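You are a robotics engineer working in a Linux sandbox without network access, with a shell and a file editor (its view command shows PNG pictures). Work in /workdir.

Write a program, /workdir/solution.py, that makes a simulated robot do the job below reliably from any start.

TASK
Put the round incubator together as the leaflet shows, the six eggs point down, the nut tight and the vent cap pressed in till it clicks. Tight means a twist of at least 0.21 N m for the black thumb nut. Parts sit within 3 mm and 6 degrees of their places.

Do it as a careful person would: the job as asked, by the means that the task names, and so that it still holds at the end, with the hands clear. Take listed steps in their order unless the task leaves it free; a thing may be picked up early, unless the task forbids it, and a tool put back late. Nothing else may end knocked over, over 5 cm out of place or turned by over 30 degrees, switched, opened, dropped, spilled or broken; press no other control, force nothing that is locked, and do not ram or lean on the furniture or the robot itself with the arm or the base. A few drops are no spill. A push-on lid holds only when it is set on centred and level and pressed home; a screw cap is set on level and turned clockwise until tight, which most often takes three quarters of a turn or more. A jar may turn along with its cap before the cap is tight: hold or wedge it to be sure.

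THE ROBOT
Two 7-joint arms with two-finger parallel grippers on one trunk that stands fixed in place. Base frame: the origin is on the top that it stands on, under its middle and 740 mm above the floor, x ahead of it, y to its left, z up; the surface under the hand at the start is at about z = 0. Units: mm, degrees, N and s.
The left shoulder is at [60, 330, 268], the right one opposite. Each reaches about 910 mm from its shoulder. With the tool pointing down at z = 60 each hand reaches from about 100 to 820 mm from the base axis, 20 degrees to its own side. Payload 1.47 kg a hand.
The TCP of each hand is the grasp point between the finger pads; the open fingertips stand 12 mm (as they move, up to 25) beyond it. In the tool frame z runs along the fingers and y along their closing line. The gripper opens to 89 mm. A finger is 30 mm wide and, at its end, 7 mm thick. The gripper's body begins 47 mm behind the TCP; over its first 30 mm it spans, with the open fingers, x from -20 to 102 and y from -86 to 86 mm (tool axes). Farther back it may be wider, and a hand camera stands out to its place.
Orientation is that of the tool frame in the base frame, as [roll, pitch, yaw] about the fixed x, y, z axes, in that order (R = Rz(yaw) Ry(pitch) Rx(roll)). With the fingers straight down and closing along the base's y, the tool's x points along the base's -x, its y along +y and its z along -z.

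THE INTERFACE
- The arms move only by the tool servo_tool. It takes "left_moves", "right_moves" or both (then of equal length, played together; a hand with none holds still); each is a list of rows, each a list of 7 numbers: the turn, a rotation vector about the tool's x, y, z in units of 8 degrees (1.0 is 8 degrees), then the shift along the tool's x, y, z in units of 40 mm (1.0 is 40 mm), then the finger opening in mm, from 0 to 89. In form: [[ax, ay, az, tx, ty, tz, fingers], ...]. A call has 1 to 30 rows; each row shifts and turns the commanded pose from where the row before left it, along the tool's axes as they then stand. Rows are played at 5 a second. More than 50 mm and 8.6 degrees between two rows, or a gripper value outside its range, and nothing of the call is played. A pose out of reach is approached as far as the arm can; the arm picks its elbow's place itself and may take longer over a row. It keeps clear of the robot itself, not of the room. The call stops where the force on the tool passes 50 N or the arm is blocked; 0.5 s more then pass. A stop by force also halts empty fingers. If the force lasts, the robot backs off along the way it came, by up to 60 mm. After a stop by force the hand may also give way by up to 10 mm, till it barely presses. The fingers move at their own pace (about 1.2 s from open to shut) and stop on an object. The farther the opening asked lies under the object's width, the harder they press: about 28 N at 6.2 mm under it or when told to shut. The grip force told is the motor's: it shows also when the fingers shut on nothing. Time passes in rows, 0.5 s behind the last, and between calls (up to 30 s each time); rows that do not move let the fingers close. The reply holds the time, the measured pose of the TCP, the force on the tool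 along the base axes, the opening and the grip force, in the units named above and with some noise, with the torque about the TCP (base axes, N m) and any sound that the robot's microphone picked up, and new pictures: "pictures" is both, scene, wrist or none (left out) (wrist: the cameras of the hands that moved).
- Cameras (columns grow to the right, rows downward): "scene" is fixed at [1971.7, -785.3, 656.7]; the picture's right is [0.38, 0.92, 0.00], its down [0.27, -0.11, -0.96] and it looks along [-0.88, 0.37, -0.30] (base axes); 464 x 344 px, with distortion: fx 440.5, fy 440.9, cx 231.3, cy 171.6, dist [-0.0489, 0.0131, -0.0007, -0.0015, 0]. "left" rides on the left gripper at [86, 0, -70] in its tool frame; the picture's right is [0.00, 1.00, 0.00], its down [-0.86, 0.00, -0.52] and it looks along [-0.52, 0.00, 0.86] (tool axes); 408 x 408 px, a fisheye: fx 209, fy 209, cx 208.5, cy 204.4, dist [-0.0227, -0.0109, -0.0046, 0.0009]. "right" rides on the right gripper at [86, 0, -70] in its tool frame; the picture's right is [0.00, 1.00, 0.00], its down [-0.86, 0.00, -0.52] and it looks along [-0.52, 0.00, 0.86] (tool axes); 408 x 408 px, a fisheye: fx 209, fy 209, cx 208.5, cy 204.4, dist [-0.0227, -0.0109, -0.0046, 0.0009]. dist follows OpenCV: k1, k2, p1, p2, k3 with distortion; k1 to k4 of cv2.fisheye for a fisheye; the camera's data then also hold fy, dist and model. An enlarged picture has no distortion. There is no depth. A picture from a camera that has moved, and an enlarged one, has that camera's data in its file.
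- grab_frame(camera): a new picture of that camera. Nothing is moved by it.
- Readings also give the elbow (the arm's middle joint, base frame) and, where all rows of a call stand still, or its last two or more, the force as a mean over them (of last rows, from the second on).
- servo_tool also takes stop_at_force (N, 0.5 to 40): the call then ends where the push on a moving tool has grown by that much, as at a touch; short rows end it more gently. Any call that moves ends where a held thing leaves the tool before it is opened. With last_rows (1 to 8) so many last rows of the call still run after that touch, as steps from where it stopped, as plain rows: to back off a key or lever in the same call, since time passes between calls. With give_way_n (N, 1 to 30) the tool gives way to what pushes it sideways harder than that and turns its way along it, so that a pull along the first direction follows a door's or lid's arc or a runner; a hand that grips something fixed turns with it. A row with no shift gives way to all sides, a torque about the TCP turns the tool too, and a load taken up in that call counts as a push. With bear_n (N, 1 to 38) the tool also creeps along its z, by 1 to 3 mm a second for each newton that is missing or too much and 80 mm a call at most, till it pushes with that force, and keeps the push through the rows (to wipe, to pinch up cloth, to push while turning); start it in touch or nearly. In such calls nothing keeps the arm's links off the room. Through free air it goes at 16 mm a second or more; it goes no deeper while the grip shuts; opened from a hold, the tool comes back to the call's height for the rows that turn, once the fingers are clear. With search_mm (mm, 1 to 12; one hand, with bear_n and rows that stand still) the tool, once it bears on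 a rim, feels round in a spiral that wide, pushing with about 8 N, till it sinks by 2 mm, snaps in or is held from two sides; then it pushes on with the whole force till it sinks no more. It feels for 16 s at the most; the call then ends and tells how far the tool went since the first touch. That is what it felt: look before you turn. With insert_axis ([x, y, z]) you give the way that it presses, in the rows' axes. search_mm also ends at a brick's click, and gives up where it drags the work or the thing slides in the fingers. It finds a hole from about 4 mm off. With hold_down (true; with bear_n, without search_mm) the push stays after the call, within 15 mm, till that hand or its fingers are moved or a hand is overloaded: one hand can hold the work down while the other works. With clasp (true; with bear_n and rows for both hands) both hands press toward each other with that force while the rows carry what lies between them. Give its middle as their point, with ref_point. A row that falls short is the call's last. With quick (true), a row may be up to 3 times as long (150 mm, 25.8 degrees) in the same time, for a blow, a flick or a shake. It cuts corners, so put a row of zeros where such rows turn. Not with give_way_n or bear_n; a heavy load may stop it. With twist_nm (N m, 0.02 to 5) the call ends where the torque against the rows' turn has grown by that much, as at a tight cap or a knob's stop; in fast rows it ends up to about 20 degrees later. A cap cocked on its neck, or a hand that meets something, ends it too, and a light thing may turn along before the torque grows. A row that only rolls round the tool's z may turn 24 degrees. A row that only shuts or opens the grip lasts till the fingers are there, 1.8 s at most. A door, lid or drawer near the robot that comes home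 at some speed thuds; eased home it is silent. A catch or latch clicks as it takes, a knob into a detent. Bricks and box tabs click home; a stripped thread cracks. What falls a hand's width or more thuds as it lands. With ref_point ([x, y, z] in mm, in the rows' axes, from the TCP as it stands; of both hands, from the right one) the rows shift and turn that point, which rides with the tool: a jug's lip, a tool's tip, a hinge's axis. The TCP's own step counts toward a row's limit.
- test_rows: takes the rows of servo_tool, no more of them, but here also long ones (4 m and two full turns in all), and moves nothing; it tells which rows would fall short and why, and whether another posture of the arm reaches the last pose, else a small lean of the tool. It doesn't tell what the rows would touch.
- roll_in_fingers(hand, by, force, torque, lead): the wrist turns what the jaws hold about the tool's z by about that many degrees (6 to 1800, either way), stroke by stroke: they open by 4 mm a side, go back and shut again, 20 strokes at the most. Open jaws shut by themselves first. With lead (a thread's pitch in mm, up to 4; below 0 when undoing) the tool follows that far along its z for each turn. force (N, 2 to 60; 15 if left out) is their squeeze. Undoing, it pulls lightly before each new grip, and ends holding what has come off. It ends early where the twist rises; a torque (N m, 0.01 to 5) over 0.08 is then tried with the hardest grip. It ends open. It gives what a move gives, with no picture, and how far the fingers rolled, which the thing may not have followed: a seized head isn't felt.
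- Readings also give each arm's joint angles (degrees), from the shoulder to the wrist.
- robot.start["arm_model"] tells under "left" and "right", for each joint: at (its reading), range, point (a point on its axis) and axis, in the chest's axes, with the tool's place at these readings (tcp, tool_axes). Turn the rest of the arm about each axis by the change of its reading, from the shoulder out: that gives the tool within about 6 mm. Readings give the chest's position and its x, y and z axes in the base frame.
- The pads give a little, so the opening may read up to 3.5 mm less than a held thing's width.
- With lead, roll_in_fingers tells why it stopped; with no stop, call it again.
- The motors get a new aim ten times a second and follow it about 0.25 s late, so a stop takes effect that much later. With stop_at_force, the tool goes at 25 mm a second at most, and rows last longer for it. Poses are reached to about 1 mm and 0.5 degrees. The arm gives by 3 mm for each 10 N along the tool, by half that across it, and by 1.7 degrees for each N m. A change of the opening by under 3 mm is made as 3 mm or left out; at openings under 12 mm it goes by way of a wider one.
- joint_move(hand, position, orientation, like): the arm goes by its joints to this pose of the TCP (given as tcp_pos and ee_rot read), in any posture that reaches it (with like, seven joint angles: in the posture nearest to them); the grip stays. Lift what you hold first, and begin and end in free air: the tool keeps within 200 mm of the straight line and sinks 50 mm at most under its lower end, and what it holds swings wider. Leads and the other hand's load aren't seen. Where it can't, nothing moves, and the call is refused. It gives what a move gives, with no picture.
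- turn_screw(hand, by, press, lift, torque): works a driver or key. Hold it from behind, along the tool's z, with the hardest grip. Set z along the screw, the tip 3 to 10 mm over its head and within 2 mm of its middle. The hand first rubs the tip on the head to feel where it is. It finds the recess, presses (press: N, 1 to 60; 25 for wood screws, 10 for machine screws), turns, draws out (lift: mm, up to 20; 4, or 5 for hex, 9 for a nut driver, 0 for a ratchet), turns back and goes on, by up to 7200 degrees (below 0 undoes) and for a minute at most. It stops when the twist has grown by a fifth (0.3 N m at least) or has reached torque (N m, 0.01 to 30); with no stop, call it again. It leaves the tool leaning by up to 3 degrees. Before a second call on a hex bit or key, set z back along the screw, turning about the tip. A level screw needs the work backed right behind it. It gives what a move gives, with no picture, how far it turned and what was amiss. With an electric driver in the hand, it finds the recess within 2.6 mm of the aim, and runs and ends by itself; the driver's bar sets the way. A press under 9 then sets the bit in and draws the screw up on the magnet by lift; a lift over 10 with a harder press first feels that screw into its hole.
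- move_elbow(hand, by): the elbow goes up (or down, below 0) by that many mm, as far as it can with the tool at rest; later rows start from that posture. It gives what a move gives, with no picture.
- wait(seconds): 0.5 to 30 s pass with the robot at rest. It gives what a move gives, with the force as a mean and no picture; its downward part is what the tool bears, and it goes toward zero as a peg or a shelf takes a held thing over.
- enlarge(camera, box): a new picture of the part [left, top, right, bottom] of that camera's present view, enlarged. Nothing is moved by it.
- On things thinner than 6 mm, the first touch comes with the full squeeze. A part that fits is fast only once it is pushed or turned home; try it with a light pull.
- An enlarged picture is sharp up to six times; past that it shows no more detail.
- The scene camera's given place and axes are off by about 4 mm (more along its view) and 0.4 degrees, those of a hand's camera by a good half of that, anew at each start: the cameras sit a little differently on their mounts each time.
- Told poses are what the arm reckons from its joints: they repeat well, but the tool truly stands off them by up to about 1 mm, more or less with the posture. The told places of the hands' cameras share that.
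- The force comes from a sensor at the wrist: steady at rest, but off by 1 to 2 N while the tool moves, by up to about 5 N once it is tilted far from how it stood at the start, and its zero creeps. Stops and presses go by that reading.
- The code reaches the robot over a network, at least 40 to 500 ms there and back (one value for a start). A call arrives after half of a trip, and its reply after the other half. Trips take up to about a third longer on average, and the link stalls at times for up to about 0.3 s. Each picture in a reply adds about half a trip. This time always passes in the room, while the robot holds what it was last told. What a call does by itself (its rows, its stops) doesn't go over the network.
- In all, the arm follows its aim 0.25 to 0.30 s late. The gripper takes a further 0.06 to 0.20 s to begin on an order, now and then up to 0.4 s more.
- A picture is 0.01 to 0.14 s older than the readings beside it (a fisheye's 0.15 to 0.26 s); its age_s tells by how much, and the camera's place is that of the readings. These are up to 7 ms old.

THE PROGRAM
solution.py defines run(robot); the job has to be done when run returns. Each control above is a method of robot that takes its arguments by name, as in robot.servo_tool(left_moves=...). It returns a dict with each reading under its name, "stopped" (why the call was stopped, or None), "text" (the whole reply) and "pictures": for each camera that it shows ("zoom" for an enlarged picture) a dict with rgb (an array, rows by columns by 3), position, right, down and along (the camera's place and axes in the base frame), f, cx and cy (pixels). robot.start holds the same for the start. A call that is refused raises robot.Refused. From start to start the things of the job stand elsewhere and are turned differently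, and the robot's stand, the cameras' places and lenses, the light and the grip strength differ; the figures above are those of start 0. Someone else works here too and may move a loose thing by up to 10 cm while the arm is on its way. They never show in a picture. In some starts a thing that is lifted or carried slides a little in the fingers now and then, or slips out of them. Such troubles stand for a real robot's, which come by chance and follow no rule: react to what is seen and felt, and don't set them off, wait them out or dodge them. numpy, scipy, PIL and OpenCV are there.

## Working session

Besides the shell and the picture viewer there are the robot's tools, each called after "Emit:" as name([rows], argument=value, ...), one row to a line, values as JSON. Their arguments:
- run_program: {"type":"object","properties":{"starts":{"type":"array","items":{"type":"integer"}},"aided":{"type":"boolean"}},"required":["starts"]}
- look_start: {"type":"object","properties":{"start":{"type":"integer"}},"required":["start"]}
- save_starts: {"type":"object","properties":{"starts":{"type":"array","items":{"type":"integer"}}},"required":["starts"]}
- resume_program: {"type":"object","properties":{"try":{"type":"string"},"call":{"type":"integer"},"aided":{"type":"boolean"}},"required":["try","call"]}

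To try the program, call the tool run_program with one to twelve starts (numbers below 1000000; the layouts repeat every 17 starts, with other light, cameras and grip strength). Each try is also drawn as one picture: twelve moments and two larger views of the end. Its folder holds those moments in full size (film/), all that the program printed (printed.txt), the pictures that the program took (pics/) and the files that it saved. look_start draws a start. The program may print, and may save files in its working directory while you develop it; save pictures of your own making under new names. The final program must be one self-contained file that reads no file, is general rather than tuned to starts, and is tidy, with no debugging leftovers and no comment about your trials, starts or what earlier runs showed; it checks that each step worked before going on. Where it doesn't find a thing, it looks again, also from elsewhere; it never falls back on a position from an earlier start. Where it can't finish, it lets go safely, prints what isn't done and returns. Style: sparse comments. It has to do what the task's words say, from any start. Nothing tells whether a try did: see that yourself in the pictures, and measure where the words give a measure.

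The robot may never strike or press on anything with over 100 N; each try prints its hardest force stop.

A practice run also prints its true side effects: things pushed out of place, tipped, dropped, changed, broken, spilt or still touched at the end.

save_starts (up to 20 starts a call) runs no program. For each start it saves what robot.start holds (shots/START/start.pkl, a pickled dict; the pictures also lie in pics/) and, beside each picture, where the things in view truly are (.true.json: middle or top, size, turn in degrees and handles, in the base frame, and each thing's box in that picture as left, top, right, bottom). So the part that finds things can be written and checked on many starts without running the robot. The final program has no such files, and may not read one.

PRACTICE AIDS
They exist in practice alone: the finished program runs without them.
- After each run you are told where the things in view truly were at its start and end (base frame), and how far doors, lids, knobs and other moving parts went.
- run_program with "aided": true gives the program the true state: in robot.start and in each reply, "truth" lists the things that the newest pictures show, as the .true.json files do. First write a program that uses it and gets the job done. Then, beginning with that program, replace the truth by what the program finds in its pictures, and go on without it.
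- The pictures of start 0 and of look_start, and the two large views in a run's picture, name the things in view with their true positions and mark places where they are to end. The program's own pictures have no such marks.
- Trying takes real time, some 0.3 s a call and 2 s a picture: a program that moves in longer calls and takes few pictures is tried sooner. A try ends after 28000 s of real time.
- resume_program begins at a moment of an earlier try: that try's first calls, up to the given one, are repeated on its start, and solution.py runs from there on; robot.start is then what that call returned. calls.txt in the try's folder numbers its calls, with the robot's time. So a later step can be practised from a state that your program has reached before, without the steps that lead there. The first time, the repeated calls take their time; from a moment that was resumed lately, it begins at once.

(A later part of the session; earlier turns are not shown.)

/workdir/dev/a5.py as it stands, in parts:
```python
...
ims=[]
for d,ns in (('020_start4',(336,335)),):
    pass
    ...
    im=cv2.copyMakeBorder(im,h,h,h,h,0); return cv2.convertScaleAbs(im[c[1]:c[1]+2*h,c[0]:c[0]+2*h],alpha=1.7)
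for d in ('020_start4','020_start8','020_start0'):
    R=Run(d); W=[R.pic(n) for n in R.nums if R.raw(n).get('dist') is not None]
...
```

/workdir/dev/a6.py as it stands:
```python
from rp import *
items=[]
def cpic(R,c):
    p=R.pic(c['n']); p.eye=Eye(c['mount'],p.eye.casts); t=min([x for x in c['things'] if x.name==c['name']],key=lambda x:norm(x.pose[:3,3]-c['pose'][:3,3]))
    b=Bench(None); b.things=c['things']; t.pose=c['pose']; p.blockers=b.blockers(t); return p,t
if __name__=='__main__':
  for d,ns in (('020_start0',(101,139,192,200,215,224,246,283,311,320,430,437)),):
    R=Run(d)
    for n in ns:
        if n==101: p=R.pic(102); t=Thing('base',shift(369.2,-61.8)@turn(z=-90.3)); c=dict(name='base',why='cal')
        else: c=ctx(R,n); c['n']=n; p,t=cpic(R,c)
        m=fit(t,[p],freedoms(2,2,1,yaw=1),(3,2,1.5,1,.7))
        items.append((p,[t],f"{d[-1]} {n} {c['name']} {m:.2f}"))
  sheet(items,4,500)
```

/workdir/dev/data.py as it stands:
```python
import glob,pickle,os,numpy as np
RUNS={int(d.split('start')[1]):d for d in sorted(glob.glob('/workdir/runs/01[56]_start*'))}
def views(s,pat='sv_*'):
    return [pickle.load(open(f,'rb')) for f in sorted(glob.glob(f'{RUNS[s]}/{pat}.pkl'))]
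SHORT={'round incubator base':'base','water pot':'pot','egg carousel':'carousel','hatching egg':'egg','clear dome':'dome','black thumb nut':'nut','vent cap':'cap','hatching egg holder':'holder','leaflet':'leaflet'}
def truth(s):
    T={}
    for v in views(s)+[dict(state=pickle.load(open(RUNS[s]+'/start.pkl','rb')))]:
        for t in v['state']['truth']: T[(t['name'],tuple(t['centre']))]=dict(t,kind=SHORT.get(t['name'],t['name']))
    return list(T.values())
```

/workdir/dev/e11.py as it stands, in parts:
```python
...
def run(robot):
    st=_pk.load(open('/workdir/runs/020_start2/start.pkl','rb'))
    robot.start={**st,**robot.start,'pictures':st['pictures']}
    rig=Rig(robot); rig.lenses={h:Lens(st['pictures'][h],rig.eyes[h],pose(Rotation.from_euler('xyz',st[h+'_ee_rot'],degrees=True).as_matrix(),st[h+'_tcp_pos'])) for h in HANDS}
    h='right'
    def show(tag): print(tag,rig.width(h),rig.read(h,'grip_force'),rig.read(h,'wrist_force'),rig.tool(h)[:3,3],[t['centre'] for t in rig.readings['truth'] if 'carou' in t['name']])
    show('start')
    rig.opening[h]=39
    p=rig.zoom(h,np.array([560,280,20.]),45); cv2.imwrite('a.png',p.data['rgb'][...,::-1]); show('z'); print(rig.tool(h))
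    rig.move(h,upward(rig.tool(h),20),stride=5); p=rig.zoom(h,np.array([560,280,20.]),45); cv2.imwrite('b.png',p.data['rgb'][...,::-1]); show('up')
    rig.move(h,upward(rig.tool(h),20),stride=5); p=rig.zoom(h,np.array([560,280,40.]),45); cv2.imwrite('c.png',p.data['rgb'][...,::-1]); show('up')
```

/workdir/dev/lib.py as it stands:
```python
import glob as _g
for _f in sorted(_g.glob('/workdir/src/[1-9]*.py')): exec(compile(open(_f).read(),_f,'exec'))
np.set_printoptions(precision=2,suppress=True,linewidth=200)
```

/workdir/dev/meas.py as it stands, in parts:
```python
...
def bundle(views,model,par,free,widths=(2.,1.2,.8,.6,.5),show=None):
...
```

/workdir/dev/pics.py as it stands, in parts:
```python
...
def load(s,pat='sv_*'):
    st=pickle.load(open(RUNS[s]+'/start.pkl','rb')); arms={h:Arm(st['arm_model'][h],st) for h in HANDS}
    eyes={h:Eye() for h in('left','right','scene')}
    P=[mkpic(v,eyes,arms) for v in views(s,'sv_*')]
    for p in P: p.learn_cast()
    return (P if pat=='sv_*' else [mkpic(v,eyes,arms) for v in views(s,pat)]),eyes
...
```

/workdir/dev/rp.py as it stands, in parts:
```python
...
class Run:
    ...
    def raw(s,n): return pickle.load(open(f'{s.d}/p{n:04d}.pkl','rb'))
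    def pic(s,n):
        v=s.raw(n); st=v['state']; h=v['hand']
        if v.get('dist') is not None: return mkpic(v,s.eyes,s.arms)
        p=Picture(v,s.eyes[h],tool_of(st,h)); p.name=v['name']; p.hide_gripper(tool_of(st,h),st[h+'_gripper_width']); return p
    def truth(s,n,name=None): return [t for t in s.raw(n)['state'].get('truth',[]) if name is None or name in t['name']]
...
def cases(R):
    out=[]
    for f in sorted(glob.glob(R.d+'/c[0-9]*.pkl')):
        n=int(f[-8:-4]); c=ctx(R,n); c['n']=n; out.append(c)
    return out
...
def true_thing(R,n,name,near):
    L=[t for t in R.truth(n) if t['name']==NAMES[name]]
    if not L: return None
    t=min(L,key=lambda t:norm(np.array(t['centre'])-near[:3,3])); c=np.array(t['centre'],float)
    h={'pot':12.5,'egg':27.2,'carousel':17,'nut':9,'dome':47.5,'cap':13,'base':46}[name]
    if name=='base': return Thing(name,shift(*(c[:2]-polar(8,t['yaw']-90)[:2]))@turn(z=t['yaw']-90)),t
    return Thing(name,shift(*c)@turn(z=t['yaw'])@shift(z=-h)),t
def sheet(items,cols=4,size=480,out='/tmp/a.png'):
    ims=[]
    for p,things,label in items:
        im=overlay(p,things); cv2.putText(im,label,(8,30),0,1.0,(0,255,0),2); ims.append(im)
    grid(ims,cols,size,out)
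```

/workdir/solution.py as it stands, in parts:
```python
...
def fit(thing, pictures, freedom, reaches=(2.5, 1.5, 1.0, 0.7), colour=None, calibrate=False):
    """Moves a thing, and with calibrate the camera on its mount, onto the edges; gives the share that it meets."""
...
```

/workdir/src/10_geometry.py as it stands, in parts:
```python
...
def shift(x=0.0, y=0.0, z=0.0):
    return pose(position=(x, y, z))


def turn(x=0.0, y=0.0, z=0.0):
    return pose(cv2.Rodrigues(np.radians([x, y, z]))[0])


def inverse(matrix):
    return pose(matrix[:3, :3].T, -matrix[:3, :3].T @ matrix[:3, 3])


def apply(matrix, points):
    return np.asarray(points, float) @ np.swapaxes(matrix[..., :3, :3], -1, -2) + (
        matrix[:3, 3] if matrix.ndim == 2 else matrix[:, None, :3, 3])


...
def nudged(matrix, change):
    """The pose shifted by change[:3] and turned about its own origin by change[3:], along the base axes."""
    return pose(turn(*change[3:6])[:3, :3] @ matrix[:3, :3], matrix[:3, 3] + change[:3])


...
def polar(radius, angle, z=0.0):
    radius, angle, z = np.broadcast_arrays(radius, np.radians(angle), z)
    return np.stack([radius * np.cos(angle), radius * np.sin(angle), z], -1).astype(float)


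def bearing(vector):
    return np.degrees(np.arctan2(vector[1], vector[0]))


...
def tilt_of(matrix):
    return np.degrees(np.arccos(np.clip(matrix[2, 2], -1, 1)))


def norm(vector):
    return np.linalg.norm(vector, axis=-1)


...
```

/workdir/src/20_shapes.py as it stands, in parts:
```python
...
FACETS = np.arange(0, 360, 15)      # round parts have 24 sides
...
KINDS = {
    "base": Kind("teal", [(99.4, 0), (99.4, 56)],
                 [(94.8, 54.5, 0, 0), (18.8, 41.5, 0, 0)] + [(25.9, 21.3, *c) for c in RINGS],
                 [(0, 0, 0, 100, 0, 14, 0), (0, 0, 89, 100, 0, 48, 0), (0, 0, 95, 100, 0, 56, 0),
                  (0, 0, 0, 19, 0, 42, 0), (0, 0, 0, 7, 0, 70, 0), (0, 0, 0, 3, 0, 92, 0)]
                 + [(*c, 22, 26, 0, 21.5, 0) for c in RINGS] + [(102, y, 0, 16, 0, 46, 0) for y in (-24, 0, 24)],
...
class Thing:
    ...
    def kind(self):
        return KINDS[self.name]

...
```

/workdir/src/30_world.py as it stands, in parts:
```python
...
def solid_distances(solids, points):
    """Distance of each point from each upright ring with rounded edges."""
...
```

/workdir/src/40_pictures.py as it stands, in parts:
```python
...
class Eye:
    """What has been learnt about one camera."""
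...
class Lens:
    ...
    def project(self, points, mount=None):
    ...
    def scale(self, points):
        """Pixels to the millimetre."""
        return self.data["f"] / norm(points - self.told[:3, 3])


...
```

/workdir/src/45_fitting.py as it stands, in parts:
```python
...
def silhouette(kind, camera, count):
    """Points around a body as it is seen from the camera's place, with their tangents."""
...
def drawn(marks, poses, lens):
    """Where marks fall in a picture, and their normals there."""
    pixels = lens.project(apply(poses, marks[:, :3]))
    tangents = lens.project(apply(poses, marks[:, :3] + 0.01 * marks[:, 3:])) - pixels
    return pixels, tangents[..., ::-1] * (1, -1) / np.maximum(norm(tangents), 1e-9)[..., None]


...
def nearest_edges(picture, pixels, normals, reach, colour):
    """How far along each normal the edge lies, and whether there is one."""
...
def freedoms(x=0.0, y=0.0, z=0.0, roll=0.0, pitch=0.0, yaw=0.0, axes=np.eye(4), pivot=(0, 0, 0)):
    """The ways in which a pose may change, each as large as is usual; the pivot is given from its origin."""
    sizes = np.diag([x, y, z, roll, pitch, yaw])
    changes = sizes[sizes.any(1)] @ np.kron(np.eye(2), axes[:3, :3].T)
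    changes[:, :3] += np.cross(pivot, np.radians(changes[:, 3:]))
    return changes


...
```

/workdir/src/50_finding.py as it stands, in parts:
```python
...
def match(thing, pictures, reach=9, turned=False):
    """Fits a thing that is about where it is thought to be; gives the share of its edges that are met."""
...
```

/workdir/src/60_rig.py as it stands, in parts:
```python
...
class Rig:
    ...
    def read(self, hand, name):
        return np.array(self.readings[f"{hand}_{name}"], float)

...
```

```bash
cd /workdir/dev; cat pics.py | head -60; python -c "
from rp import *
R=Run('020_start0')
import collections
cs=cases(R)
print(collections.Counter((c['name'],c['why']) for c in cs))
for t in R.truth(320): print(t)
"; cat ../runs/020_start0/log.txt | cut -c1-200 | head -150
```

```text
from lib import *
from data import *
def tool_of(st,h): return pose(Rotation.from_euler('xyz',st[h+'_ee_rot'],degrees=True).as_matrix(),st[h+'_tcp_pos'])
def mkpic(v,eyes,arms):
    st=v['state']; h=v['hand']
    p=Picture(v,eyes[h],np.eye(4) if h=='scene' else tool_of(st,h)); p.name=v['name']
    for g in HANDS:
        p.hide_gripper(tool_of(st,g),st[g+'_gripper_width'])
        p.hide_balls(arms[g].link_balls(np.array(st[g+'_joint angles']))[0 if g!=h else 5:])
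        for x,y,_,r,b,t,_ in arms[g].column: p.hide(np.vstack([polar(r,np.arange(0,360,30),z)+(x,y,0) for z in(b,t)]))
    for x,y,_,r,b,t,_ in MAST: p.hide(np.vstack([polar(r,np.arange(0,360,30),z)+(x,y,0) for z in(b,t)]))
    return p
def load(s,pat='sv_*'):
    st=pickle.load(open(RUNS[s]+'/start.pkl','rb')); arms={h:Arm(st['arm_model'][h],st) for h in HANDS}
    eyes={h:Eye() for h in('left','right','scene')}
    P=[mkpic(v,eyes,arms) for v in views(s,'sv_*')]
    for p in P: p.learn_cast()
    return (P if pat=='sv_*' else [mkpic(v,eyes,arms) for v in views(s,pat)]),eyes
COL=dict(wood=(30,70,120),pale=(220,220,220),black=(255,0,255),blue=(255,80,0),teal=(120,140,0),orange=(0,150,255),red=(0,0,255),egg=(255,255,0))
def labels(p):
    im=np.full(p.image.shape,90,np.uint8)
    for k,c in COL.items(): im[p.share(k)>.5]=c
    im[p.clear==0]=p.image[p.clear==0][:,::-1]*.6
    return im
def grid(ims,cols,size,out):
    ims=[cv2.resize(i,(size,size),interpolation=cv2.INTER_AREA) for i in ims]
    while len(ims)%cols: ims.append(ims[0]*0)
    cv2.imwrite(out,np.vstack([np.hstack(ims[i:i+cols]) for i in range(0,len(ims),cols)]))
def overlay(p,things,k=2):
    im=cv2.resize(p.data['rgb'][...,::-1],None,fx=k,fy=k,interpolation=cv2.INTER_CUBIC)
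    for t in things:
        for u in p.project(apply(t.pose,marks_of(t,p)[:,:3])):
            u=(u+.5)*k-.5
            if abs(u).max()<3000: cv2.circle(im,(int(u[0]*16),int(u[1]*16)),24,(255,0,255),-1,cv2.LINE_AA,4)
    return im
Counter({('carousel', 'check_base'): 21, ('dome', 'locate'): 20, ('dome', 'check_hold'): 20, ('egg', 'locate'): 13, ('pot', 'locate'): 7, ('egg', 'check_hold'): 6, ('egg', 'inspect'): 6, ('base', 'check_base'): 4, ('carousel', 'locate'): 4, ('nut', 'locate'): 4, ('nut', 'check_hold'): 4, ('pot', 'check_hold'): 3, ('pot', 'inspect'): 3, ('carousel', 'find_again'): 1, ('carousel', 'check_hold'): 1, ('carousel', 'inspect'): 1, ('nut', 'find_again'): 1, ('nut', 'inspect'): 1})
{'name': 'round incubator base', 'centre': [368.0, -70.0, 46.0], 'size': [200.0, 216.0, 92.0], 'yaw': 0.0, 'tilt': 0, 'foot_top_z': [0.0, 92.0]}
{'name': 'water pot', 'centre': [368.0, -114.0, 27.0], 'size': [42.0, 42.0, 25.0], 'yaw': -127.0, 'tilt': 0, 'foot_top_z': [14.0, 39.0]}
{'name': 'water pot', 'centre': [412.0, -35.0, 27.0], 'size': [42.0, 42.0, 25.0], 'yaw': -165.0, 'tilt': 0, 'foot_top_z': [14.0, 39.0]}
{'name': 'water pot', 'centre': [322.0, -36.0, 27.0], 'size': [42.0, 42.0, 25.0], 'yaw': 37.0, 'tilt': 0, 'foot_top_z': [14.0, 39.0]}
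{'name': 'egg carousel', 'centre': [368.0, -61.0, 59.0], 'size': [170.0, 167.0, 34.0], 'yaw': -61.0, 'tilt': 0, 'foot_top_z': [42.0, 76.0]}
{'name': 'hatching egg', 'centre': [589.0, -67.0, 31.0], 'size': [42.0, 42.0, 55.0], 'yaw': 0.0, 'tilt': 0, 'foot_top_z': [4.0, 59.0]}
{'name': 'hatching egg', 'centre': [672.0, -195.0, 27.0], 'size': [42.0, 42.0, 55.0], 'yaw': 57.0, 'tilt': 0, 'foot_top_z': [0.0, 55.0]}
{'name': 'hatching egg', 'centre': [338.0, -112.0, 73.0], 'size': [42.0, 42.0, 55.0], 'yaw': -140.0, 'tilt': 0, 'foot_top_z': [46.0, 101.0]}
{'name': 'hatching egg', 'centre': [802.0, -112.0, 27.0], 'size': [42.0, 42.0, 55.0], 'yaw': -90.0, 'tilt': 0, 'foot_top_z': [0.0, 55.0]}
{'name': 'hatching egg', 'centre': [692.0, -321.0, 27.0], 'size': [42.0, 42.0, 55.0], 'yaw': 13.0, 'tilt': 0, 'foot_top_z': [0.0, 55.0]}
{'name': 'hatching egg', 'centre': [425.0, -220.0, 27.0], 'size': [42.0, 42.0, 55.0], 'yaw': -91.0, 'tilt': 0, 'foot_top_z': [0.0, 55.0]}
{'name': 'clear dome', 'centre': [634.0, 80.0, 48.0], 'size': [189.0, 189.0, 95.0], 'yaw': -1.0, 'tilt': 0, 'foot_top_z': [0.0, 95.0]}
{'name': 'black thumb nut', 'centre': [368.0, -62.0, 85.0], 'size': [31.0, 31.0, 18.0], 'yaw': 62.0, 'tilt': 0, 'foot_top_z': [76.0, 94.0]}
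{'name': 'vent cap', 'centre': [48.0, -239.0, 13.0], 'size': [40.0, 40.0, 26.0], 'yaw': 148.0, 'tilt': 0, 'foot_top_z': [0.0, 26.0]}
{'name': 'leaflet', 'centre': [423.0, 314.0, 133.0], 'size': [420.0, 193.0, 265.0], 'yaw': 0.0, 'tilt': 0, 'foot_top_z': [0.0, 265.0]}
{'name': 'hatching egg holder', 'centre': [655.0, -100.0, 13.0], 'size': [196.0, 128.0, 26.0], 'yaw': 0.0, 'tilt': 0, 'foot_top_z': [0.0, 26.0]}
  54.5 #41 stock [('base', [421.0, -42.0], 0), ('carousel', [182.0, -22.0], 0), ('dome', [636.0, 82.0], 0), ('holder', [657.0, -98.0], 0), ('pot', [431.0, 101.0], 0), ('pot', [56.0, 111.0], 0), ('pot'
  71.3 #45       truth round incubator base [368.0, -70.0, 46.0] tilt 0 yaw 0.0
  81.3 #54 !! calibrate the base is not where it was seen
 129.2 #93 stock [('base', [370.0, -61.0], 0), ('carousel', [183.0, -24.0], 0), ('dome', [636.0, 81.0], 0), ('holder', [656.0, -98.0], 0), ('pot', [55.0, 110.0], 0), ('pot', [428.0, 101.0], 0), ('pot'
 156.5 #106 calibrate right 0.67 [-0.74  1.42  0.89  0.06 -0.06 -0.04] [369.2 -61.8   0. ] tilt 0.0 yaw -90.3
 178.5 #121 calibrate left 0.65 [-1.19 -0.3   2.34 -0.18 -0.11  0.09] [367.9 -60.8   0. ] tilt 0.0 yaw -90.3
 178.5 #121 refined [('base', [368.0, -61.0], 0), ('carousel', [182.0, -23.0], 0), ('dome', [635.0, 81.0], 0), ('holder', [656.0, -98.0], 0), ('pot', [55.0, 112.0], 0), ('pot', [429.0, 101.0], 0), ('p
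 178.5 #121 PLAN pot right [ 54.9 112.2   0. ] tilt 0.0 yaw 0.0 lean 0 heading 90 -> [ 367.7 -112.8   14. ] tilt 0.0 yaw -15.3 final
 197.1 #125     test right hand would fall short: row 1, 2, 3, 4, 5, 6, 7, 8, 9 (row 1: the arm would meet the other arm; short by 220.0 mm and 0.0 degrees; another posture of the arm reaches the last
 197.1 #125 !! take the right arm cannot go the planned way
 197.1 #125 PLAN pot right [ 54.9 112.2   0. ] tilt 0.0 yaw 0.0 lean 0 heading -225 -> [ 367.7 -112.8   14. ] tilt 0.0 yaw -60.3 final
 200.2 #127     test right hand would fall short: row 1, 2, 3, 4 (row 1: the arm would meet the other arm; short by 165.0 mm and 0.0 degrees; another posture of the arm reaches the last pose)
 200.2 #127 !! take the right arm cannot go the planned way
 200.2 #127 PLAN pot left [ 54.9 112.2   0. ] tilt 0.0 yaw 0.0 lean 12 heading -75 -> [323.  -34.6  14. ] tilt 0.0 yaw 29.7 final
 209.1 #132   examine pot 0.99 [ 51.5 111.1   0. ] tilt 0.0 yaw 0.0 moved [-3.43 -1.05  0.  ]
 214.0 #135   examine pot 0.75 [ 51.8 110.4   0. ] tilt 0.0 yaw 0.0 moved [ 0.38 -0.73  0.  ]
 216.9 #136   take True 41.9 16.0
 220.7 #137       truth water pot [323.0, -34.0, 91.0] tilt 1 yaw 42.0
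 220.7 #138   hold 0.97 [-0.93 -0.46 -0.06  0.   -0.    0.  ] 0.69 [-2.06 -0.42  2.23  0.    1.66 -0.  ] width 41.9
 220.7 #139   base 0.67 [367.6 -60.5   0. ] tilt 0.0 yaw -90.1
 226.3 #141       truth water pot [323.0, -35.0, 39.0] tilt 0 yaw 42.0
 232.0 #145     servo_tool {'stop_at_force': 5} stopped: stopped in row 7 (left hand): touch heard: None
 232.0 #145       truth water pot [323.0, -36.0, 27.0] tilt 1 yaw 37.0
 232.0 #145   lower -0.3 [-0.7  -0.53] [0.6 0.7 1.3]
 234.6 #148   inspect 0.92 [-0.18 -0.38 -0.16] tilt 0.3
 234.6 #148 PLAN pot left [429.  100.9   0. ] tilt 0.0 yaw 0.0 lean 0 heading -30 -> [ 367.4 -112.5   14. ] tilt 0.0 yaw -45.1 final
 237.5 #151   examine pot 0.96 [428.4  99.2   0. ] tilt 0.0 yaw 0.0 moved [-0.54 -1.69  0.  ]
 242.8 #154   examine pot 0.75 [429.2  99.    0. ] tilt 0.0 yaw 0.0 moved [ 0.8 -0.2  0. ]
 245.6 #155   take True 41.6 15.9
 249.0 #156       truth water pot [368.0, -112.0, 112.0] tilt 0 yaw -127.0
 249.0 #157   hold 0.87 [-0.47 -0.39  0.18  0.    0.   -0.  ] 0.97 [-0.96 -0.37  0.69  0.    0.02 -0.  ] width 41.6
 249.0 #158   base 0.74 [368.  -60.7   0. ] tilt 0.0 yaw -90.3
 255.2 #160       truth water pot [368.0, -113.0, 39.0] tilt 0 yaw -128.0
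 261.0 #164     servo_tool {'stop_at_force': 5} stopped: stopped in row 7 (left hand): touch heard: None
 261.0 #164       truth water pot [368.0, -114.0, 27.0] tilt 0 yaw -127.0
 261.0 #164   lower -0.4 [ 0.41 -0.53] [0.7 0.9 1.2]
 263.6 #167   inspect 0.89 [-0.05 -0.02 -0.14] tilt 0.2
 263.6 #167 PLAN pot right [ 417.6 -289.     0. ] tilt 0.0 yaw 0.0 lean 0 heading 15 -> [413.2 -34.9  14. ] tilt 0.0 yaw 14.7 final
 273.2 #173   examine pot 0.95 [ 416.9 -294.9    0. ] tilt 0.0 yaw 0.0 moved [-0.67 -5.96  0.  ]
 273.2 #173   take False 60.1 0.1
 273.2 #173 PLAN pot right [ 416.9 -294.9    0. ] tilt 0.0 yaw 0.0 lean 0 heading 0 -> [413.2 -34.9  14. ] tilt 0.0 yaw 29.7 final
 275.4 #176   examine pot 0.94 [ 416.7 -295.1    0. ] tilt 0.0 yaw 0.0 moved [-0.22 -0.18  0.  ]
 280.1 #179   examine pot 0.85 [ 417.2 -295.2    0. ] tilt 0.0 yaw 0.0 moved [ 0.53 -0.08  0.  ]
 282.7 #180   take True 40.9 16.5
 286.5 #181       truth water pot [411.0, -36.0, 64.0] tilt 0 yaw -164.0
 286.5 #182   hold 0.74 [-0.22  1.47  0.15  0.   -0.    0.  ] 0.56 [-6.32  1.08  4.67  0.    1.99  0.  ] width 40.9
 286.5 #183   base 0.74 [369.4 -61.9   0. ] tilt 0.0 yaw -90.2
 290.8 #185       truth water pot [413.0, -36.0, 38.0] tilt 0 yaw -164.0
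 296.7 #189     servo_tool {'stop_at_force': 5} stopped: stopped in row 7 (right hand): touch heard: None
 296.7 #189       truth water pot [413.0, -35.0, 27.0] tilt 0 yaw -164.0
 296.7 #189   lower 0.3 [0.4  0.08] [0.  0.1 0.7]
 299.5 #192   inspect 0.92 [-0.25  0.88  0.26] tilt 0.2
 299.5 #192 PLAN carousel right [181.7 -22.9   0. ] tilt 0.0 yaw 53.3 lean 0 heading 83 -> [369.4 -61.9  42. ] tilt 0.0 yaw -0.2 final
 307.1 #197   examine carousel 0.66 [182.  -25.2   0. ] tilt 0.0 yaw 53.3 moved [ 0.28 -2.3   0.  ]
 312.0 #200   examine carousel 0.38 [181.9 -25.2   0. ] tilt 0.0 yaw 53.3 moved [-0.11 -0.03  0.  ]
 312.0 #200 !! take the carousel is no longer in its place
 316.4 #204   examine carousel 0.84 [181.8 -25.1   0. ] tilt 0.0 yaw 53.3 moved [ 1.09 -1.6   0.  ]
 316.4 #204   find_again carousel [181.8 -25.1   0. ] tilt 0.0 yaw 53.3
 316.4 #204 PLAN carousel right [181.8 -25.1   0. ] tilt 0.0 yaw 53.3 lean 0 heading 83 -> [369.4 -61.9  42. ] tilt 0.0 yaw -0.2 final
 321.3 #208   examine carousel 0.64 [182.  -25.2   0. ] tilt 0.0 yaw 53.3 moved [ 0.21 -0.01  0.  ]
 326.0 #211   examine carousel 0.45 [182.  -25.2   0. ] tilt 0.0 yaw 53.3 moved [-0.03 -0.02  0.  ]
 328.5 #212   take True 29.7 26.7
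 331.7 #213       truth egg carousel [370.0, -61.0, 126.0] tilt 1 yaw -60.0
 331.7 #214   hold 0.63 [ 0.03  0.65  0.48  0.   -0.   -0.04] 0.75 [-0.23  0.56  0.91 -0.   -0.33 -0.07] width 29.7
 331.7 #215   base 0.65 [369.2 -62.2   0. ] tilt 0.0 yaw -90.3
 336.3 #217       truth egg carousel [369.0, -62.0, 92.0] tilt 0 yaw -60.0
 343.3 #221     servo_tool {'stop_at_force': 5} stopped: stopped in row 13 (right hand): touch heard: None
 343.3 #221       truth egg carousel [369.0, -61.0, 59.0] tilt 0 yaw -60.0
 343.3 #221   lower -0.9 [-0.22  0.29] [ 0.2 -0.1 -0.1]
 346.1 #224   inspect 0.72 [ 0.15  0.42 -0.95] tilt 0.3
 346.1 #224 PLAN nut right [ 328.6 -308.2    0. ] tilt 0.0 yaw 0.0 lean 0 heading 0 -> [369.2 -62.2  82. ] tilt 0.0 yaw 29.7 final
 355.0 #229   examine nut 0.71 [ 329.7 -311.5    0. ] tilt 0.0 yaw 0.0 moved [ 1.16 -3.32  0.  ]
 360.0 #232   examine nut 0.35 [ 334.5 -311.1   15.2] tilt 90.0 yaw 88.1 moved [ 4.8   0.36 15.2 ]
 360.0 #232 !! take the nut is no longer in its place
 364.8 #236   examine nut 0.73 [ 328.5 -310.9    0. ] tilt 0.0 yaw 0.0 moved [-1.89 -1.41  0.  ]
 364.8 #236   find_again nut [ 328.5 -310.9    0. ] tilt 0.0 yaw 0.0
 364.8 #236 PLAN nut right [ 328.5 -310.9    0. ] tilt 0.0 yaw 0.0 lean 0 heading 0 -> [369.2 -62.2  82. ] tilt 0.0 yaw 29.7 final
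 370.0 #240   examine nut 0.74 [ 329.6 -311.5    0. ] tilt 0.0 yaw 0.0 moved [ 1.14 -0.66  0.  ]
 375.1 #243   examine nut 0.73 [ 330.  -311.7    0. ] tilt 0.0 yaw 0.0 moved [ 0.45 -0.22  0.  ]
 378.0 #244   take True 30.7 27.1
 381.4 #245       truth black thumb nut [367.0, -62.0, 121.0] tilt 0 yaw 87.0
 381.4 #246   hold 0.75 [-0.3   1.25  0.05  0.    0.   -0.  ] 0.89 [-1.73  1.24  1.36 -0.    0.02 -0.  ] width 30.7
 381.4 #247   base 0.66 [369.5 -61.7   0. ] tilt 0.0 yaw -90.6
 385.2 #249       truth black thumb nut [369.0, -61.0, 106.0] tilt 0 yaw 87.0
 390.4 #253     servo_tool {'stop_at_force': 5} stopped: stopped in row 4 (right hand): touch heard: None
 390.4 #253       truth black thumb nut [368.0, -61.0, 100.0] tilt 0 yaw 87.0
 390.4 #253   lower 7.6 [-0.39 -0.36] [ 0.1 -0.6  0.7]
 391.9 #255   hold 0.9 [-0.19 -0.5  -0.01  0.    0.   -0.  ] 0.9 [ 0.06 -0.49 -0.25  0.    0.02 -0.  ] width 30.7
 391.9 #256   base 0.69 [369.6 -61.7   0. ] tilt 0.0 yaw -90.6
 401.0 #262     servo_tool {'stop_at_force': 5} stopped: stopped in row 5 (right hand): touch heard: None
 401.0 #262   lower 7.6 [-0.88 -0.32] [ 0.3 -0.1  0. ]
 402.4 #264   hold 0.89 [ 0.08  0.23 -0.01 -0.   -0.    0.  ] 0.89 [ 0.06  0.23  0.   -0.   -0.17 -0.  ] width 30.7
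 402.4 #265   base 0.64 [369.7 -61.6   0. ] tilt 0.0 yaw -90.6
 404.6 #266       truth black thumb nut [370.0, -60.0, 121.0] tilt 0 yaw 86.0
 411.5 #271     servo_tool {'stop_at_force': 5} stopped: stopped in row 5 (right hand): touch heard: None
 411.5 #271       truth black thumb nut [371.0, -61.0, 101.0] tilt 0 yaw 87.0
 411.5 #271   lower 8.4 [ 0.51 -0.53] [ 0.1 -0.3  0.4]
 412.9 #273   hold 0.9 [-0.03 -0.26 -0.02 -0.    0.   -0.  ] 0.9 [ 0.3  -0.25 -0.33  0.   -0.17 -0.  ] width 30.7
 412.9 #274   base 0.67 [369.5 -61.6   0. ] tilt 0.0 yaw -90.6
 422.6 #280     servo_tool {'stop_at_force': 5} stopped: stopped in row 7 (right hand): touch heard: None
 422.6 #280       truth black thumb nut [368.0, -62.0, 91.0] tilt 0 yaw 87.0
 422.6 #280   lower -1.4 [ 0.79 -0.28] [ 0.3 -0.1  0.5]
 425.3 #283   inspect 0.74 [-1.15 -0.95 -0.89] tilt 2.2
 427.4 #286   base 0.57 [369.2 -61.8   0. ] tilt 0.0 yaw -90.7
 539.2 #289       truth black thumb nut [368.0, -62.0, 87.0] tilt 0 yaw 86.0
 607.3 #291     roll_in_fingers {'hand': 'right', 'by': 720, 'force': 20, 'torque': 0.28, 'lead': 1.0} stopped: the twist at the wrist rose to the torque asked for heard: None
 621.0 #299   tighten [0.23 0.5  0.48 0.28 0.31]
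 621.0 #299 PLAN egg right [ 517.2 -272.5    0. ] tilt 0.0 yaw 0.0 lean 0 heading 0 -> [ 339.6 -111.6   46. ] tilt 0.0 yaw 29.3 final
 627.6 #304   examine egg 0.82 [ 518.3 -274.5    0. ] tilt 0.0 yaw 0.0 moved [ 1.11 -2.02  0.  ]
 632.2 #307   examine egg 0.55 [ 518.7 -274.3    0. ] tilt 0.0 yaw 0.0 moved [0.37 0.21 0.  ]
 634.4 #308   take True 41.2 17.8
 637.6 #309       truth hatching egg [336.0, -112.0, 115.0] tilt 0 yaw -140.0
 637.6 #310   hold 0.57 [ 0.72  0.7   0.06 -0.    0.    0.  ] 0.94 [-0.79  1.07  1.61 -0.    2.09  0.  ] width 41.2
 637.6 #311   base 0.72 [368.9 -61.9   0. ] tilt 0.0 yaw -90.8
 639.8 #312       truth hatching egg [338.0, -111.0, 115.0] tilt 2 yaw -140.0
 641.8 #313       truth hatching egg [338.0, -112.0, 92.0] tilt 2 yaw -140.0
 647.9 #317     servo_tool {'stop_at_force': 3} stopped: stopped in row 8 (right hand): touch heard: None
 647.9 #317       truth hatching egg [338.0, -111.0, 74.0] tilt 2 yaw -140.0
 647.9 #317   lower -1.4 [-0.26 -0.35] [ 0.5 -0.1  0.4]
 649.3 #318       truth hatching egg [338.0, -112.0, 73.0] tilt 0 yaw -140.0
 650.7 #320   inspect 0.84 [ 1.84 -2.06 -0.27] tilt 4.5
 650.7 #320 PLAN egg right [ 424.9 -218.1    0. ] tilt 0.0 yaw 0.0 lean 0 heading 0 -> [426.9 -62.6  46. ] tilt 0.0 yaw 29.2 final
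 654.2 #323   examine egg 0.84 [ 425.8 -220.2    0. ] tilt 0.0 yaw 0.0 moved [ 0.85 -2.09  0.  ]
 659.1 #326   examine egg 0.56 [ 426.5 -220.2    0. ] tilt 0.0 yaw 0.0 moved [0.69 0.02 0.  ]
 661.7 #327   take True 41.6 17.9
 664.6 #328       truth hatching egg [426.0, -64.0, 117.0] tilt 1 yaw -63.0
 664.6 #329   hold 0.56 [-0.47  0.61  0.04 -0.    0.    0.  ] 0.91 [-1.66  0.86  1.42  0.    1.57  0.  ] width 41.6
 664.6 #330   base 0.68 [369.  -61.7   0. ] tilt 0.0 yaw -90.7
 669.0 #332       truth hatching egg [426.0, -62.0, 91.0] tilt 1 yaw -62.0
 675.1 #336     servo_tool {'stop_at_force': 3} stopped: stopped in row 8 (right hand): touch heard: None
 675.1 #336       truth hatching egg [426.0, -62.0, 74.0] tilt 2 yaw -63.0
 675.1 #336   lower -1.1 [-0.14  0.42] [ 0.1 -0.2  0.3]
 676.5 #337       truth hatching egg [426.0, -62.0, 73.0] tilt 0 yaw -64.0
 677.9 #339   inspect 0.82 [ 0.9  -0.81 -0.19] tilt 3.4
 677.9 #339 PLAN egg right [ 802.4 -110.7    0. ] tilt 0.0 yaw 0.0 lean 24 heading 15 -> [340.6 -11.1  46. ] tilt 0.0 yaw 59.3 final
 685.1 #344   examine egg 0.91 [ 803.4 -112.5    0. ] tilt 0.0 yaw 0.0 moved [ 1.04 -1.77  0.  ]
 689.8 #347   examine egg 0.54 [ 803.7 -112.6    0. ] tilt 0.0 yaw 0.0 moved [ 0.29 -0.05  0.  ]
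 692.3 #348   take True 40.3 18.0
 697.7 #349       truth hatching egg [341.0, -14.0, 117.0] tilt 1 yaw -31.0
 697.7 #350   hold 0.72 [-1.32  0.8   0.07 -0.   -0.    0.  ] 0.95 [-2.12  0.7   1.03 -0.    1.12 -0.  ] width 40.3
 697.7 #351   base 0.59 [368.3 -61.    0. ] tilt 0.0 yaw -90.8
 699.9 #352       truth hatching egg [339.0, -10.0, 117.0] tilt 1 yaw -31.0
 702.1 #353       truth hatching egg [340.0, -10.0, 92.0] tilt 1 yaw -31.0
 708.0 #357     servo_tool {'stop_at_force': 3} stopped: stopped in row 8 (right hand): touch heard: None
 708.0 #357       truth hatching egg [340.0, -10.0, 75.0] tilt 1 yaw -31.0
 708.0 #357   lower -0.4 [0.44 0.41] [ 0.3 -0.4  0.2]
 710.6 #360   inspect 0.95 [ 0.62 -0.55 -0.91] tilt 1.0
 710.6 #360 PLAN egg right [ 672.2 -192.1    0. ] tilt 0.0 yaw 0.0 lean 0 heading 15 -> [ 396.6 -111.6   46. ] tilt 0.0 yaw -0.8 final
 718.4 #365   examine egg 0.8 [ 673.2 -194.7    0. ] tilt 0.0 yaw 0.0 moved [ 0.92 -2.56  0.  ]
 723.1 #368   examine egg 0.51 [ 673.7 -194.5    0. ] tilt 0.0 yaw 0.0 moved [0.54 0.17 0.  ]
```

```bash
cd /workdir/dev; cat > b1.py <<'EOF'
"""bundle adjustment of model dims"""
from a6 import *
import pickle,sys,time
D0=dict(
 base=dict(ro=100,h=56,ri=95.2,zi=54.5,hub=18.9,zh=41.5,ring=26,zr=21.3,c=52),
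 pot=dict(ro=21,ri=17.8,h=25,rc=19.4,zc=1.6),
 carousel=dict(ro=85,zd=4,hub=15,zh=34,ci=21,co=25.7,zc=25.6,c=58),
 nut=dict(r0=10.4,r1=15.3,z1=7,r2=15.2,z2=16.6,r3=13.5,h=18,hole=3.3),
 egg=dict(a=20.85,k=.115,k2=0,z=26.7,b=28.1),
 dome=dict(ro=24,z0=75,h=95,r1=16.8,r2=15.4,z2=93.4))
FIX={'base':(), 'pot':('h',),'carousel':('zh',),'nut':('h',),'egg':(),'dome':('h',)}
def kind_of(name,d):
    k=copy(KINDS[name]); g=type('D',(),d)
    if name=='base': k.outline=[(g.ro,0),(g.ro,g.h)]; k.rims=[(g.ri,g.zi,0,0),(g.hub,g.zh,0,0)]+[(g.ring,g.zr,*polar(g.c,a)[:2]) for a in(0,120,240)]
    if name=='pot': k.outline=[(g.rc,0),(g.ro,g.zc),(g.ro,g.h)]; k.rims=[(g.ro,g.h,0,0),(g.ri,g.h,0,0)]
    if name=='carousel': k.outline=[(g.ro,0),(g.ro,g.zd)]; k.rims=[(g.hub,g.zh,0,0)]+[(r,g.zc,*polar(g.c,a)[:2]) for a in range(0,360,60) for r in(g.ci,g.co)]
    if name=='nut': k.outline=[(g.r0,0),(g.r1,g.z1),(g.r2,g.z2),(g.r3,g.h)]; k.rims=[(g.hole,g.h,0,0)]
    if name=='egg': k.outline=[(g.a*np.sin(t)*(1+g.k*np.cos(t)+g.k2*np.cos(t)**2),max(0,g.z+g.b*np.cos(t))) for t in np.linspace(.05,2.83,19)]
    if name=='dome': k.outline=[(g.ro,g.z0),(g.ro,g.h)]; k.rims=[(g.ro,g.h,0,0),(g.r1,g.h,0,0),(g.r2,g.z2,0,0)]
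    return k
def all_marks(kind,ref,camera):
    marks=[silhouette(kind,camera,64 if ref.radius<50 else 120)]; ids=[-1]*len(marks[0])
    for i,((radius,z,x,y),r0) in enumerate(zip(kind.rims,ref.rims)):
        count=1+int(r0[0]/18)
        for step in (np.arange(count)+.5)/count-.5:
            tg=polar(1,FACETS+97.5); marks.append(np.c_[polar(.9914*radius,FACETS+7.5,z)+.261*radius*step*tg+(x,y,0),tg]); ids+=[i]*24
    return np.vstack(marks),np.array(ids)
def visible(marks,kind,P,p):
    camera=apply(inverse(P),p.told[:3,3]); rays=(camera-marks[:,:3])/norm(camera-marks[:,:3])[:,None]
    along=marks[:,None,:3]+rays[:,None]*np.cumsum(np.linspace(2.5,7,22))[:,None]; seen=np.ones(len(marks),bool)
    if kind.turns: seen&=solid_distances(np.array(kind.solids),along).min((1,2))>-1
    if len(p.blockers): seen&=solid_distances(p.blockers,apply(P,along)).min((1,2))>.5
    return seen
def collect():
    obs=[];groups=[];mounts={}
    for d in ('020_start0','020_start2','020_start3','020_start4','020_start8','020_start12'):
        R=Run(d); calls=open(R.d+'/calls.txt').read()
        # calibration pictures
        for m in re.finditer(r'#(\d+) calibrate (\w+) [\d.]+ \[([^\]]*)\] \[([^\]]*)\] tilt [\d.]+ yaw ([-\d.]+)',R.log):
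            n=int(m[1]); h=m[2]; mounts[d,h]=np.array(m[3].split(),float); P=shift(*np.array(m[4].split(),float))@turn(z=float(m[5]))
            ns=[x for x in R.nums if x<=n and R.raw(x)['hand']==h and x>n-16][-6:]
            groups.append(dict(P=P,name='base',why='cal',sig=[5,5,.5,.05,.05,3],d=d,n=n))
            for x in ns:
                p=R.pic(x); obs.append(dict(p=p,g=len(groups)-1,key=(d,h),M=np.eye(4)))
        last=None; cnt={}
        for c in cases(R):
            if c['name'] not in D0 or c['why']=='find_again': continue
            p,t=cpic(R,c); h=R.raw(c['n'])['hand']; tt=true_thing(R,c['n'],c['name'],t.pose)
            if not tt or norm(tt[0].middle-t.middle)>8 or tt[1]['tilt']>3 or tilt_of(t.pose)>4: last=None; continue
            k=(c['name'],c['why']); cnt[k]=cnt.get(k,0)+1
            if cnt[k]>(6 if c['name'] in('dome','carousel') else 9): last=None; continue
            if c['why']=='locate' and last and last[:3]==(c['name'],'locate',h) and c['n']-last[3]==3:
                obs.append(dict(p=p,g=len(groups)-1,key=(d,h),M=np.eye(4))); last=None; continue
            P=t.pose
            if c['name']=='egg' and c['why']!='check_hold': P=shift(*P[:3,3])
            T=Thing(t.name,P); m=match(T,[p]) if c['why']=='locate' else fit(T,[p],freedoms(2,2,1,yaw=1))
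            if m<.4: last=None; continue
            P=T.pose
            if not t.kind.turns and tilt_of(P)<.1: P=shift(*P[:3,3])@turn(z=tt[1]['yaw'])
            tl=1.5 if c['why']=='check_hold' else .15
            groups.append(dict(P=P,name=t.name,why=c['why'],sig=[3,3,.5,tl,tl,2],d=d,n=c['n']))
            obs.append(dict(p=p,g=len(groups)-1,key=(d,h),M=np.eye(4))); last=(c['name'],c['why'],h,c['n'])
    return obs,groups,mounts
def solve(obs,groups,mounts,D,reaches=(1.5,1,.7,.6,.5),free=True):
    dk=[(n,k) for n in D for k in D[n] if k not in FIX[n]]; mk=list(mounts); nd,nm=len(dk),6*len(mk); N=nd+nm+6*len(groups)
    for g in groups: g.setdefault('v',np.zeros(6))
    for reach in reaches:
        H=np.zeros((N,N)); b=np.zeros(N); kinds={n:kind_of(n,D[n]) for n in D}
        kd={(n,k):kind_of(n,{**D[n],k:D[n][k]+(1e-3 if k[0]=='k' else .02)}) for n,k in dk}
        rows=[]
        for o in obs:
            g=groups[o['g']]; p=o['p']; n=g['name']; mount=mounts[o['key']]; p.eye=Eye(mount,p.eye.casts); P=nudged(g['P'],g['v'])
            cam=apply(inverse(P),p.told[:3,3]); marks,ids=all_marks(kinds[n],KINDS[n],cam); seen=visible(marks,KINDS[n],P,p)
            px,nr=drawn(marks,P,p); sc=p.scale(apply(P,marks[:,:3])); w=max(1.5,reach*np.median(sc))
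            off,found,clear=nearest_edges(p,px,nr,w,None); ok=seen&found; E=(px+nr*off[:,None])[ok]; nr=nr[ok]
            f=lambda mk_,P_,mo:((p.project(apply(P_,mk_[ok,:3]),mo)-E)*nr).sum(1)
            if ok.sum()<10: continue
            r=f(marks,P,mount); J=[];I=[]
            for i,(nn,k) in enumerate(dk):
                if nn==n and free: J.append((f(all_marks(kd[nn,k],KINDS[n],cam)[0],P,mount)-r)/(1e-3 if k[0]=='k' else .02)); I.append(i)
            for i,u in enumerate(np.eye(6)):
                J.append((f(marks,P,mount+.01*u)-r)/.01); I.append(nd+6*mk.index(o['key'])+i)
                J.append((f(marks,nudged(g['P'],g['v']+.01*u),mount)-r)/.01); I.append(nd+nm+6*o['g']+i)
            J=np.array(J).T; J[np.abs(J).max(1)>400]=0
            rows.append((J,np.array(I),r,w)); o['res']=dict(r=-r/sc[ok],ids=ids[ok],marks=marks[ok],cam=cam,share=np.exp(-(r/(.6*w))**2).sum()/max(30,(seen&clear).sum()))
        pri=np.r_[[1/(.03 if k[0]=='k' else 1.)**2 for n,k in dk],np.tile(1/np.array([2.5,2.5,2.5,.3,.3,.3])**2,len(mk)),np.concatenate([1/np.array(g['sig'])**2 for g in groups])]
        val=np.r_[[D[n][k]-D0[n][k] for n,k in dk],np.concatenate([mounts[k] for k in mk]),np.concatenate([g['v'] for g in groups])]
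        x=np.zeros(N)
        for _ in range(6):
            H=np.diag(pri); b=pri*val
            for J,I,r,w in rows:
                W=.3/(.15+(.3*w)**2*.3+(r+J@x[I])**2); H[np.ix_(I,I)]+=J.T*W@J; b[I]+=J.T*W@r
            x=-np.linalg.solve(H,b)
        for i,(n,k) in enumerate(dk): D[n][k]+=x[i]
        for i,k in enumerate(mk): mounts[k]=mounts[k]+x[nd+6*i:nd+6*i+6]
        for i,g in enumerate(groups): g['v']=g['v']+x[nd+nm+6*i:nd+nm+6*i+6]
        print('reach',reach,'share',{n:round(np.mean([o['res']['share'] for o in obs if 'res' in o and groups[o['g']]['name']==n]),2) for n in D},flush=True)
    sd=np.sqrt(np.diag(np.linalg.inv(H)))
    for n in D: print(n,{k:(round(float(v),3 if k[0]=='k' else 2),round(float(sd[dk.index((n,k))]),2) if (n,k) in dk else 0) for k,v in D[n].items()})
if __name__=='__main__':
    np.set_printoptions(precision=2,suppress=True,linewidth=200,legacy='1.25')
    obs,groups,mounts=collect(); print(len(obs),len(groups),flush=True); m0=dict(mounts)
    D={n:dict(v) for n,v in D0.items()}
    solve(obs,groups,mounts,D)
    for k in mounts: print(k,m0[k],'->',mounts[k]-m0[k])
    import collections; Z=collections.defaultdict(list)
    for g in groups: Z[g['name'],g['why']].append(g['v'][2])
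    for k,v in Z.items(): print(k,len(v),'z',np.mean(v).round(2),np.std(v).round(2))
    pickle.dump((D,mounts,groups,[{k:v for k,v in o.items() if k!='p'}|dict(n=o['p'].name) for o in obs]),open('/tmp/bundle.pkl','wb'))
EOF
cat lib.py | head; time python b1.py; free -g
```

```text
import glob as _g
for _f in sorted(_g.glob('/workdir/src/[1-9]*.py')): exec(compile(open(_f).read(),_f,'exec'))
np.set_printoptions(precision=2,suppress=True,linewidth=200)
377 253
reach 1.5 share {'base': 0.75, 'pot': 0.89, 'carousel': 0.81, 'nut': 0.89, 'egg': 0.93, 'dome': 0.86}
reach 1 share {'base': 0.76, 'pot': 0.94, 'carousel': 0.9, 'nut': 0.92, 'egg': 0.96, 'dome': 0.95}
reach 0.7 share {'base': 0.73, 'pot': 0.91, 'carousel': 0.89, 'nut': 0.88, 'egg': 0.94, 'dome': 0.93}
reach 0.6 share {'base': 0.72, 'pot': 0.9, 'carousel': 0.89, 'nut': 0.86, 'egg': 0.92, 'dome': 0.92}
reach 0.5 share {'base': 0.72, 'pot': 0.88, 'carousel': 0.89, 'nut': 0.83, 'egg': 0.9, 'dome': 0.9}
base {'ro': (101.0, 0.13), 'h': (55.52, 0.22), 'ri': (96.48, 0.12), 'zi': (53.82, 0.21), 'hub': (18.87, 0.03), 'zh': (40.64, 0.23), 'ring': (26.24, 0.03), 'zr': (20.88, 0.25), 'c': (52.18, 0.07)}
pot {'ro': (21.09, 0.01), 'ri': (18.01, 0.01), 'h': (25.0, 0), 'rc': (19.4, 1.0), 'zc': (1.2, 0.04)}
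carousel {'ro': (85.35, 0.03), 'zd': (4.05, 0.05), 'hub': (15.21, 0.02), 'zh': (34.0, 0), 'ci': (21.1, 0.01), 'co': (25.82, 0.01), 'zc': (26.01, 0.03), 'c': (58.02, 0.02)}
nut {'r0': (10.7, 0.05), 'r1': (15.29, 0.03), 'z1': (7.54, 0.09), 'r2': (15.3, 0.02), 'z2': (16.44, 0.06), 'r3': (13.63, 0.05), 'h': (18.0, 0), 'hole': (3.34, 0.01)}
egg {'a': (20.95, 0.01), 'k': (0.129, 0.0), 'k2': (-0.005, 0.0), 'z': (26.35, 0.11), 'b': (28.67, 0.05)}
dome {'ro': (24.1, 0.01), 'z0': (74.88, 0.04), 'h': (95.0, 0), 'r1': (17.07, 0.01), 'r2': (15.56, 0.01), 'z2': (93.47, 0.02)}
('020_start0', 'right') [-0.74  1.42  0.89  0.06 -0.06 -0.04] -> [ 0.7   0.29 -1.05 -0.04 -0.07  0.42]
('020_start0', 'left') [-1.19 -0.3   2.34 -0.18 -0.11  0.09] -> [-0.06  0.12 -1.5   0.06  0.15 -0.06]
('020_start2', 'right') [ 1.54  0.44  0.7  -0.22  0.06  0.04] -> [-0.46  0.87 -1.6   0.33  0.28 -0.32]
('020_start2', 'left') [-2.29  0.04  0.42  0.28 -0.08  0.  ] -> [ 0.01 -0.18 -1.98 -0.02  0.17  0.  ]
('020_start3', 'right') [-1.03  1.51  3.56 -0.11 -0.16  0.02] -> [ 1.23  0.11 -0.95  0.06 -0.2  -0.05]
('020_start3', 'left') [-0.43  0.14  0.66  0.01 -0.21 -0.02] -> [ 0.54 -0.23 -1.46 -0.03  0.02 -0.04]
('020_start4', 'right') [-2.87  1.72 -0.43 -0.14 -0.17 -0.05] -> [ 0.15 -0.02 -1.33  0.12  0.11 -0.38]
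('020_start4', 'left') [-2.67 -0.74  3.41 -0.01 -0.14  0.03] -> [ 0.33  0.13 -1.53  0.04  0.07  0.07]
('020_start8', 'right') [-1.41 -1.38  3.47 -0.02  0.26  0.04] -> [ 0.08 -0.18 -1.53 -0.05  0.12  0.04]
('020_start8', 'left') [-2.36  0.47  2.24 -0.22 -0.15  0.1 ] -> [ 0.91  0.74 -1.05  0.26 -0.09 -0.22]
('020_start12', 'right') [-0.25 -1.01 -1.9  -0.18 -0.04  0.02] -> [ 1.03  0.5  -1.69  0.21 -0.13 -0.2 ]
('020_start12', 'left') [ 0.12  1.48 -1.25 -0.11  0.07  0.01] -> [ 0.44  0.1  -1.62  0.06  0.04 -0.13]
('base', 'cal') 12 z 0.2 0.2
('pot', 'locate') 27 z 0.11 0.47
('pot', 'check_hold') 22 z 0.06 0.19
('base', 'check_base') 21 z -0.14 0.28
('pot', 'inspect') 18 z -0.67 0.11
('carousel', 'locate') 15 z -0.32 0.14
('carousel', 'check_hold') 8 z 0.45 0.21
('carousel', 'inspect') 4 z 0.19 0.13
('nut', 'locate') 5 z -0.01 0.46
('nut', 'check_hold') 9 z 0.42 0.17
('carousel', 'check_base') 23 z 0.16 0.16
('nut', 'inspect') 4 z 0.04 0.17
('egg', 'locate') 20 z -0.27 0.28
('egg', 'check_hold') 21 z 0.22 0.09
('egg', 'inspect') 23 z 0.03 0.09
('dome', 'locate') 9 z -0.33 0.37
('dome', 'check_hold') 12 z 0.26 0.02
               total        used        free      shared  buff/cache   available
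Mem:               3           0           3           0           0           3
Swap:              0           0           0
real	0m50.379s
user	0m43.956s
sys	0m4.465s
```

```bash
cd /workdir/dev; python -c "import matplotlib" ; cat > b2.py <<'EOF'
from rp import *
D,mounts,groups,obs=pickle.load(open('/tmp/bundle.pkl','rb'))
def plot(sets,out='/tmp/a.png'):
    ims=[]
    for label,x,y,(x0,x1) in sets:
        im=np.full((200,900,3),255,np.uint8)
        for v in(-1,-.5,0,.5,1): cv2.line(im,(0,int(100-v*80)),(900,int(100-v*80)),(200,200,200) if v else (100,100,100))
        for a,b in zip(x,y): cv2.circle(im,(int((a-x0)/(x1-x0)*900),int(100-b*80)),1,(200,0,0),-1)
        cv2.putText(im,label,(5,16),0,.55,(0,0,255),1); cv2.rectangle(im,(0,0),(899,199),0); ims.append(im)
    while len(ims)%2: ims.append(ims[0]*0)
    cv2.imwrite(out,np.vstack([np.hstack(ims[i:i+2]) for i in range(0,len(ims),2)]))
def pick(name,id,f=lambda m:m[:,2]>-9):
    X=[];Y=[];Z=[]
    for o in obs:
        if 'res' in o and groups[o['g']]['name']==name:
            r=o['res']; k=(r['ids']==id)&f(r['marks']); X+=list(bearing(r['marks'][k].T)%360); Y+=list(r['r'][k]); Z+=list(r['marks'][k,2])
    return np.array(X),np.array(Y),np.array(Z)
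S=[]
for n,i,f in (('base',-1,lambda m:m[:,2]>50),('base',-1,lambda m:m[:,2]<5),('base',0,None),('base',1,None),('carousel',-1,None),('carousel',0,None),('nut',-1,None),('dome',0,None)):
    x,y,z=pick(n,i,*([f] if f else [])); S.append((f'{n} {i}',x,y,(0,360)))
for n,h in (('egg',56),('nut',18)):
    x,y,z=pick(n,-1); S.append((n+' by z',z,y,(-1,h+1)))
plot(S)
EOF
python b2.py
```

```text
Traceback (most recent call last):
  File "<string>", line 1, in <module>
    import matplotlib
ModuleNotFoundError: No module named 'matplotlib'
```

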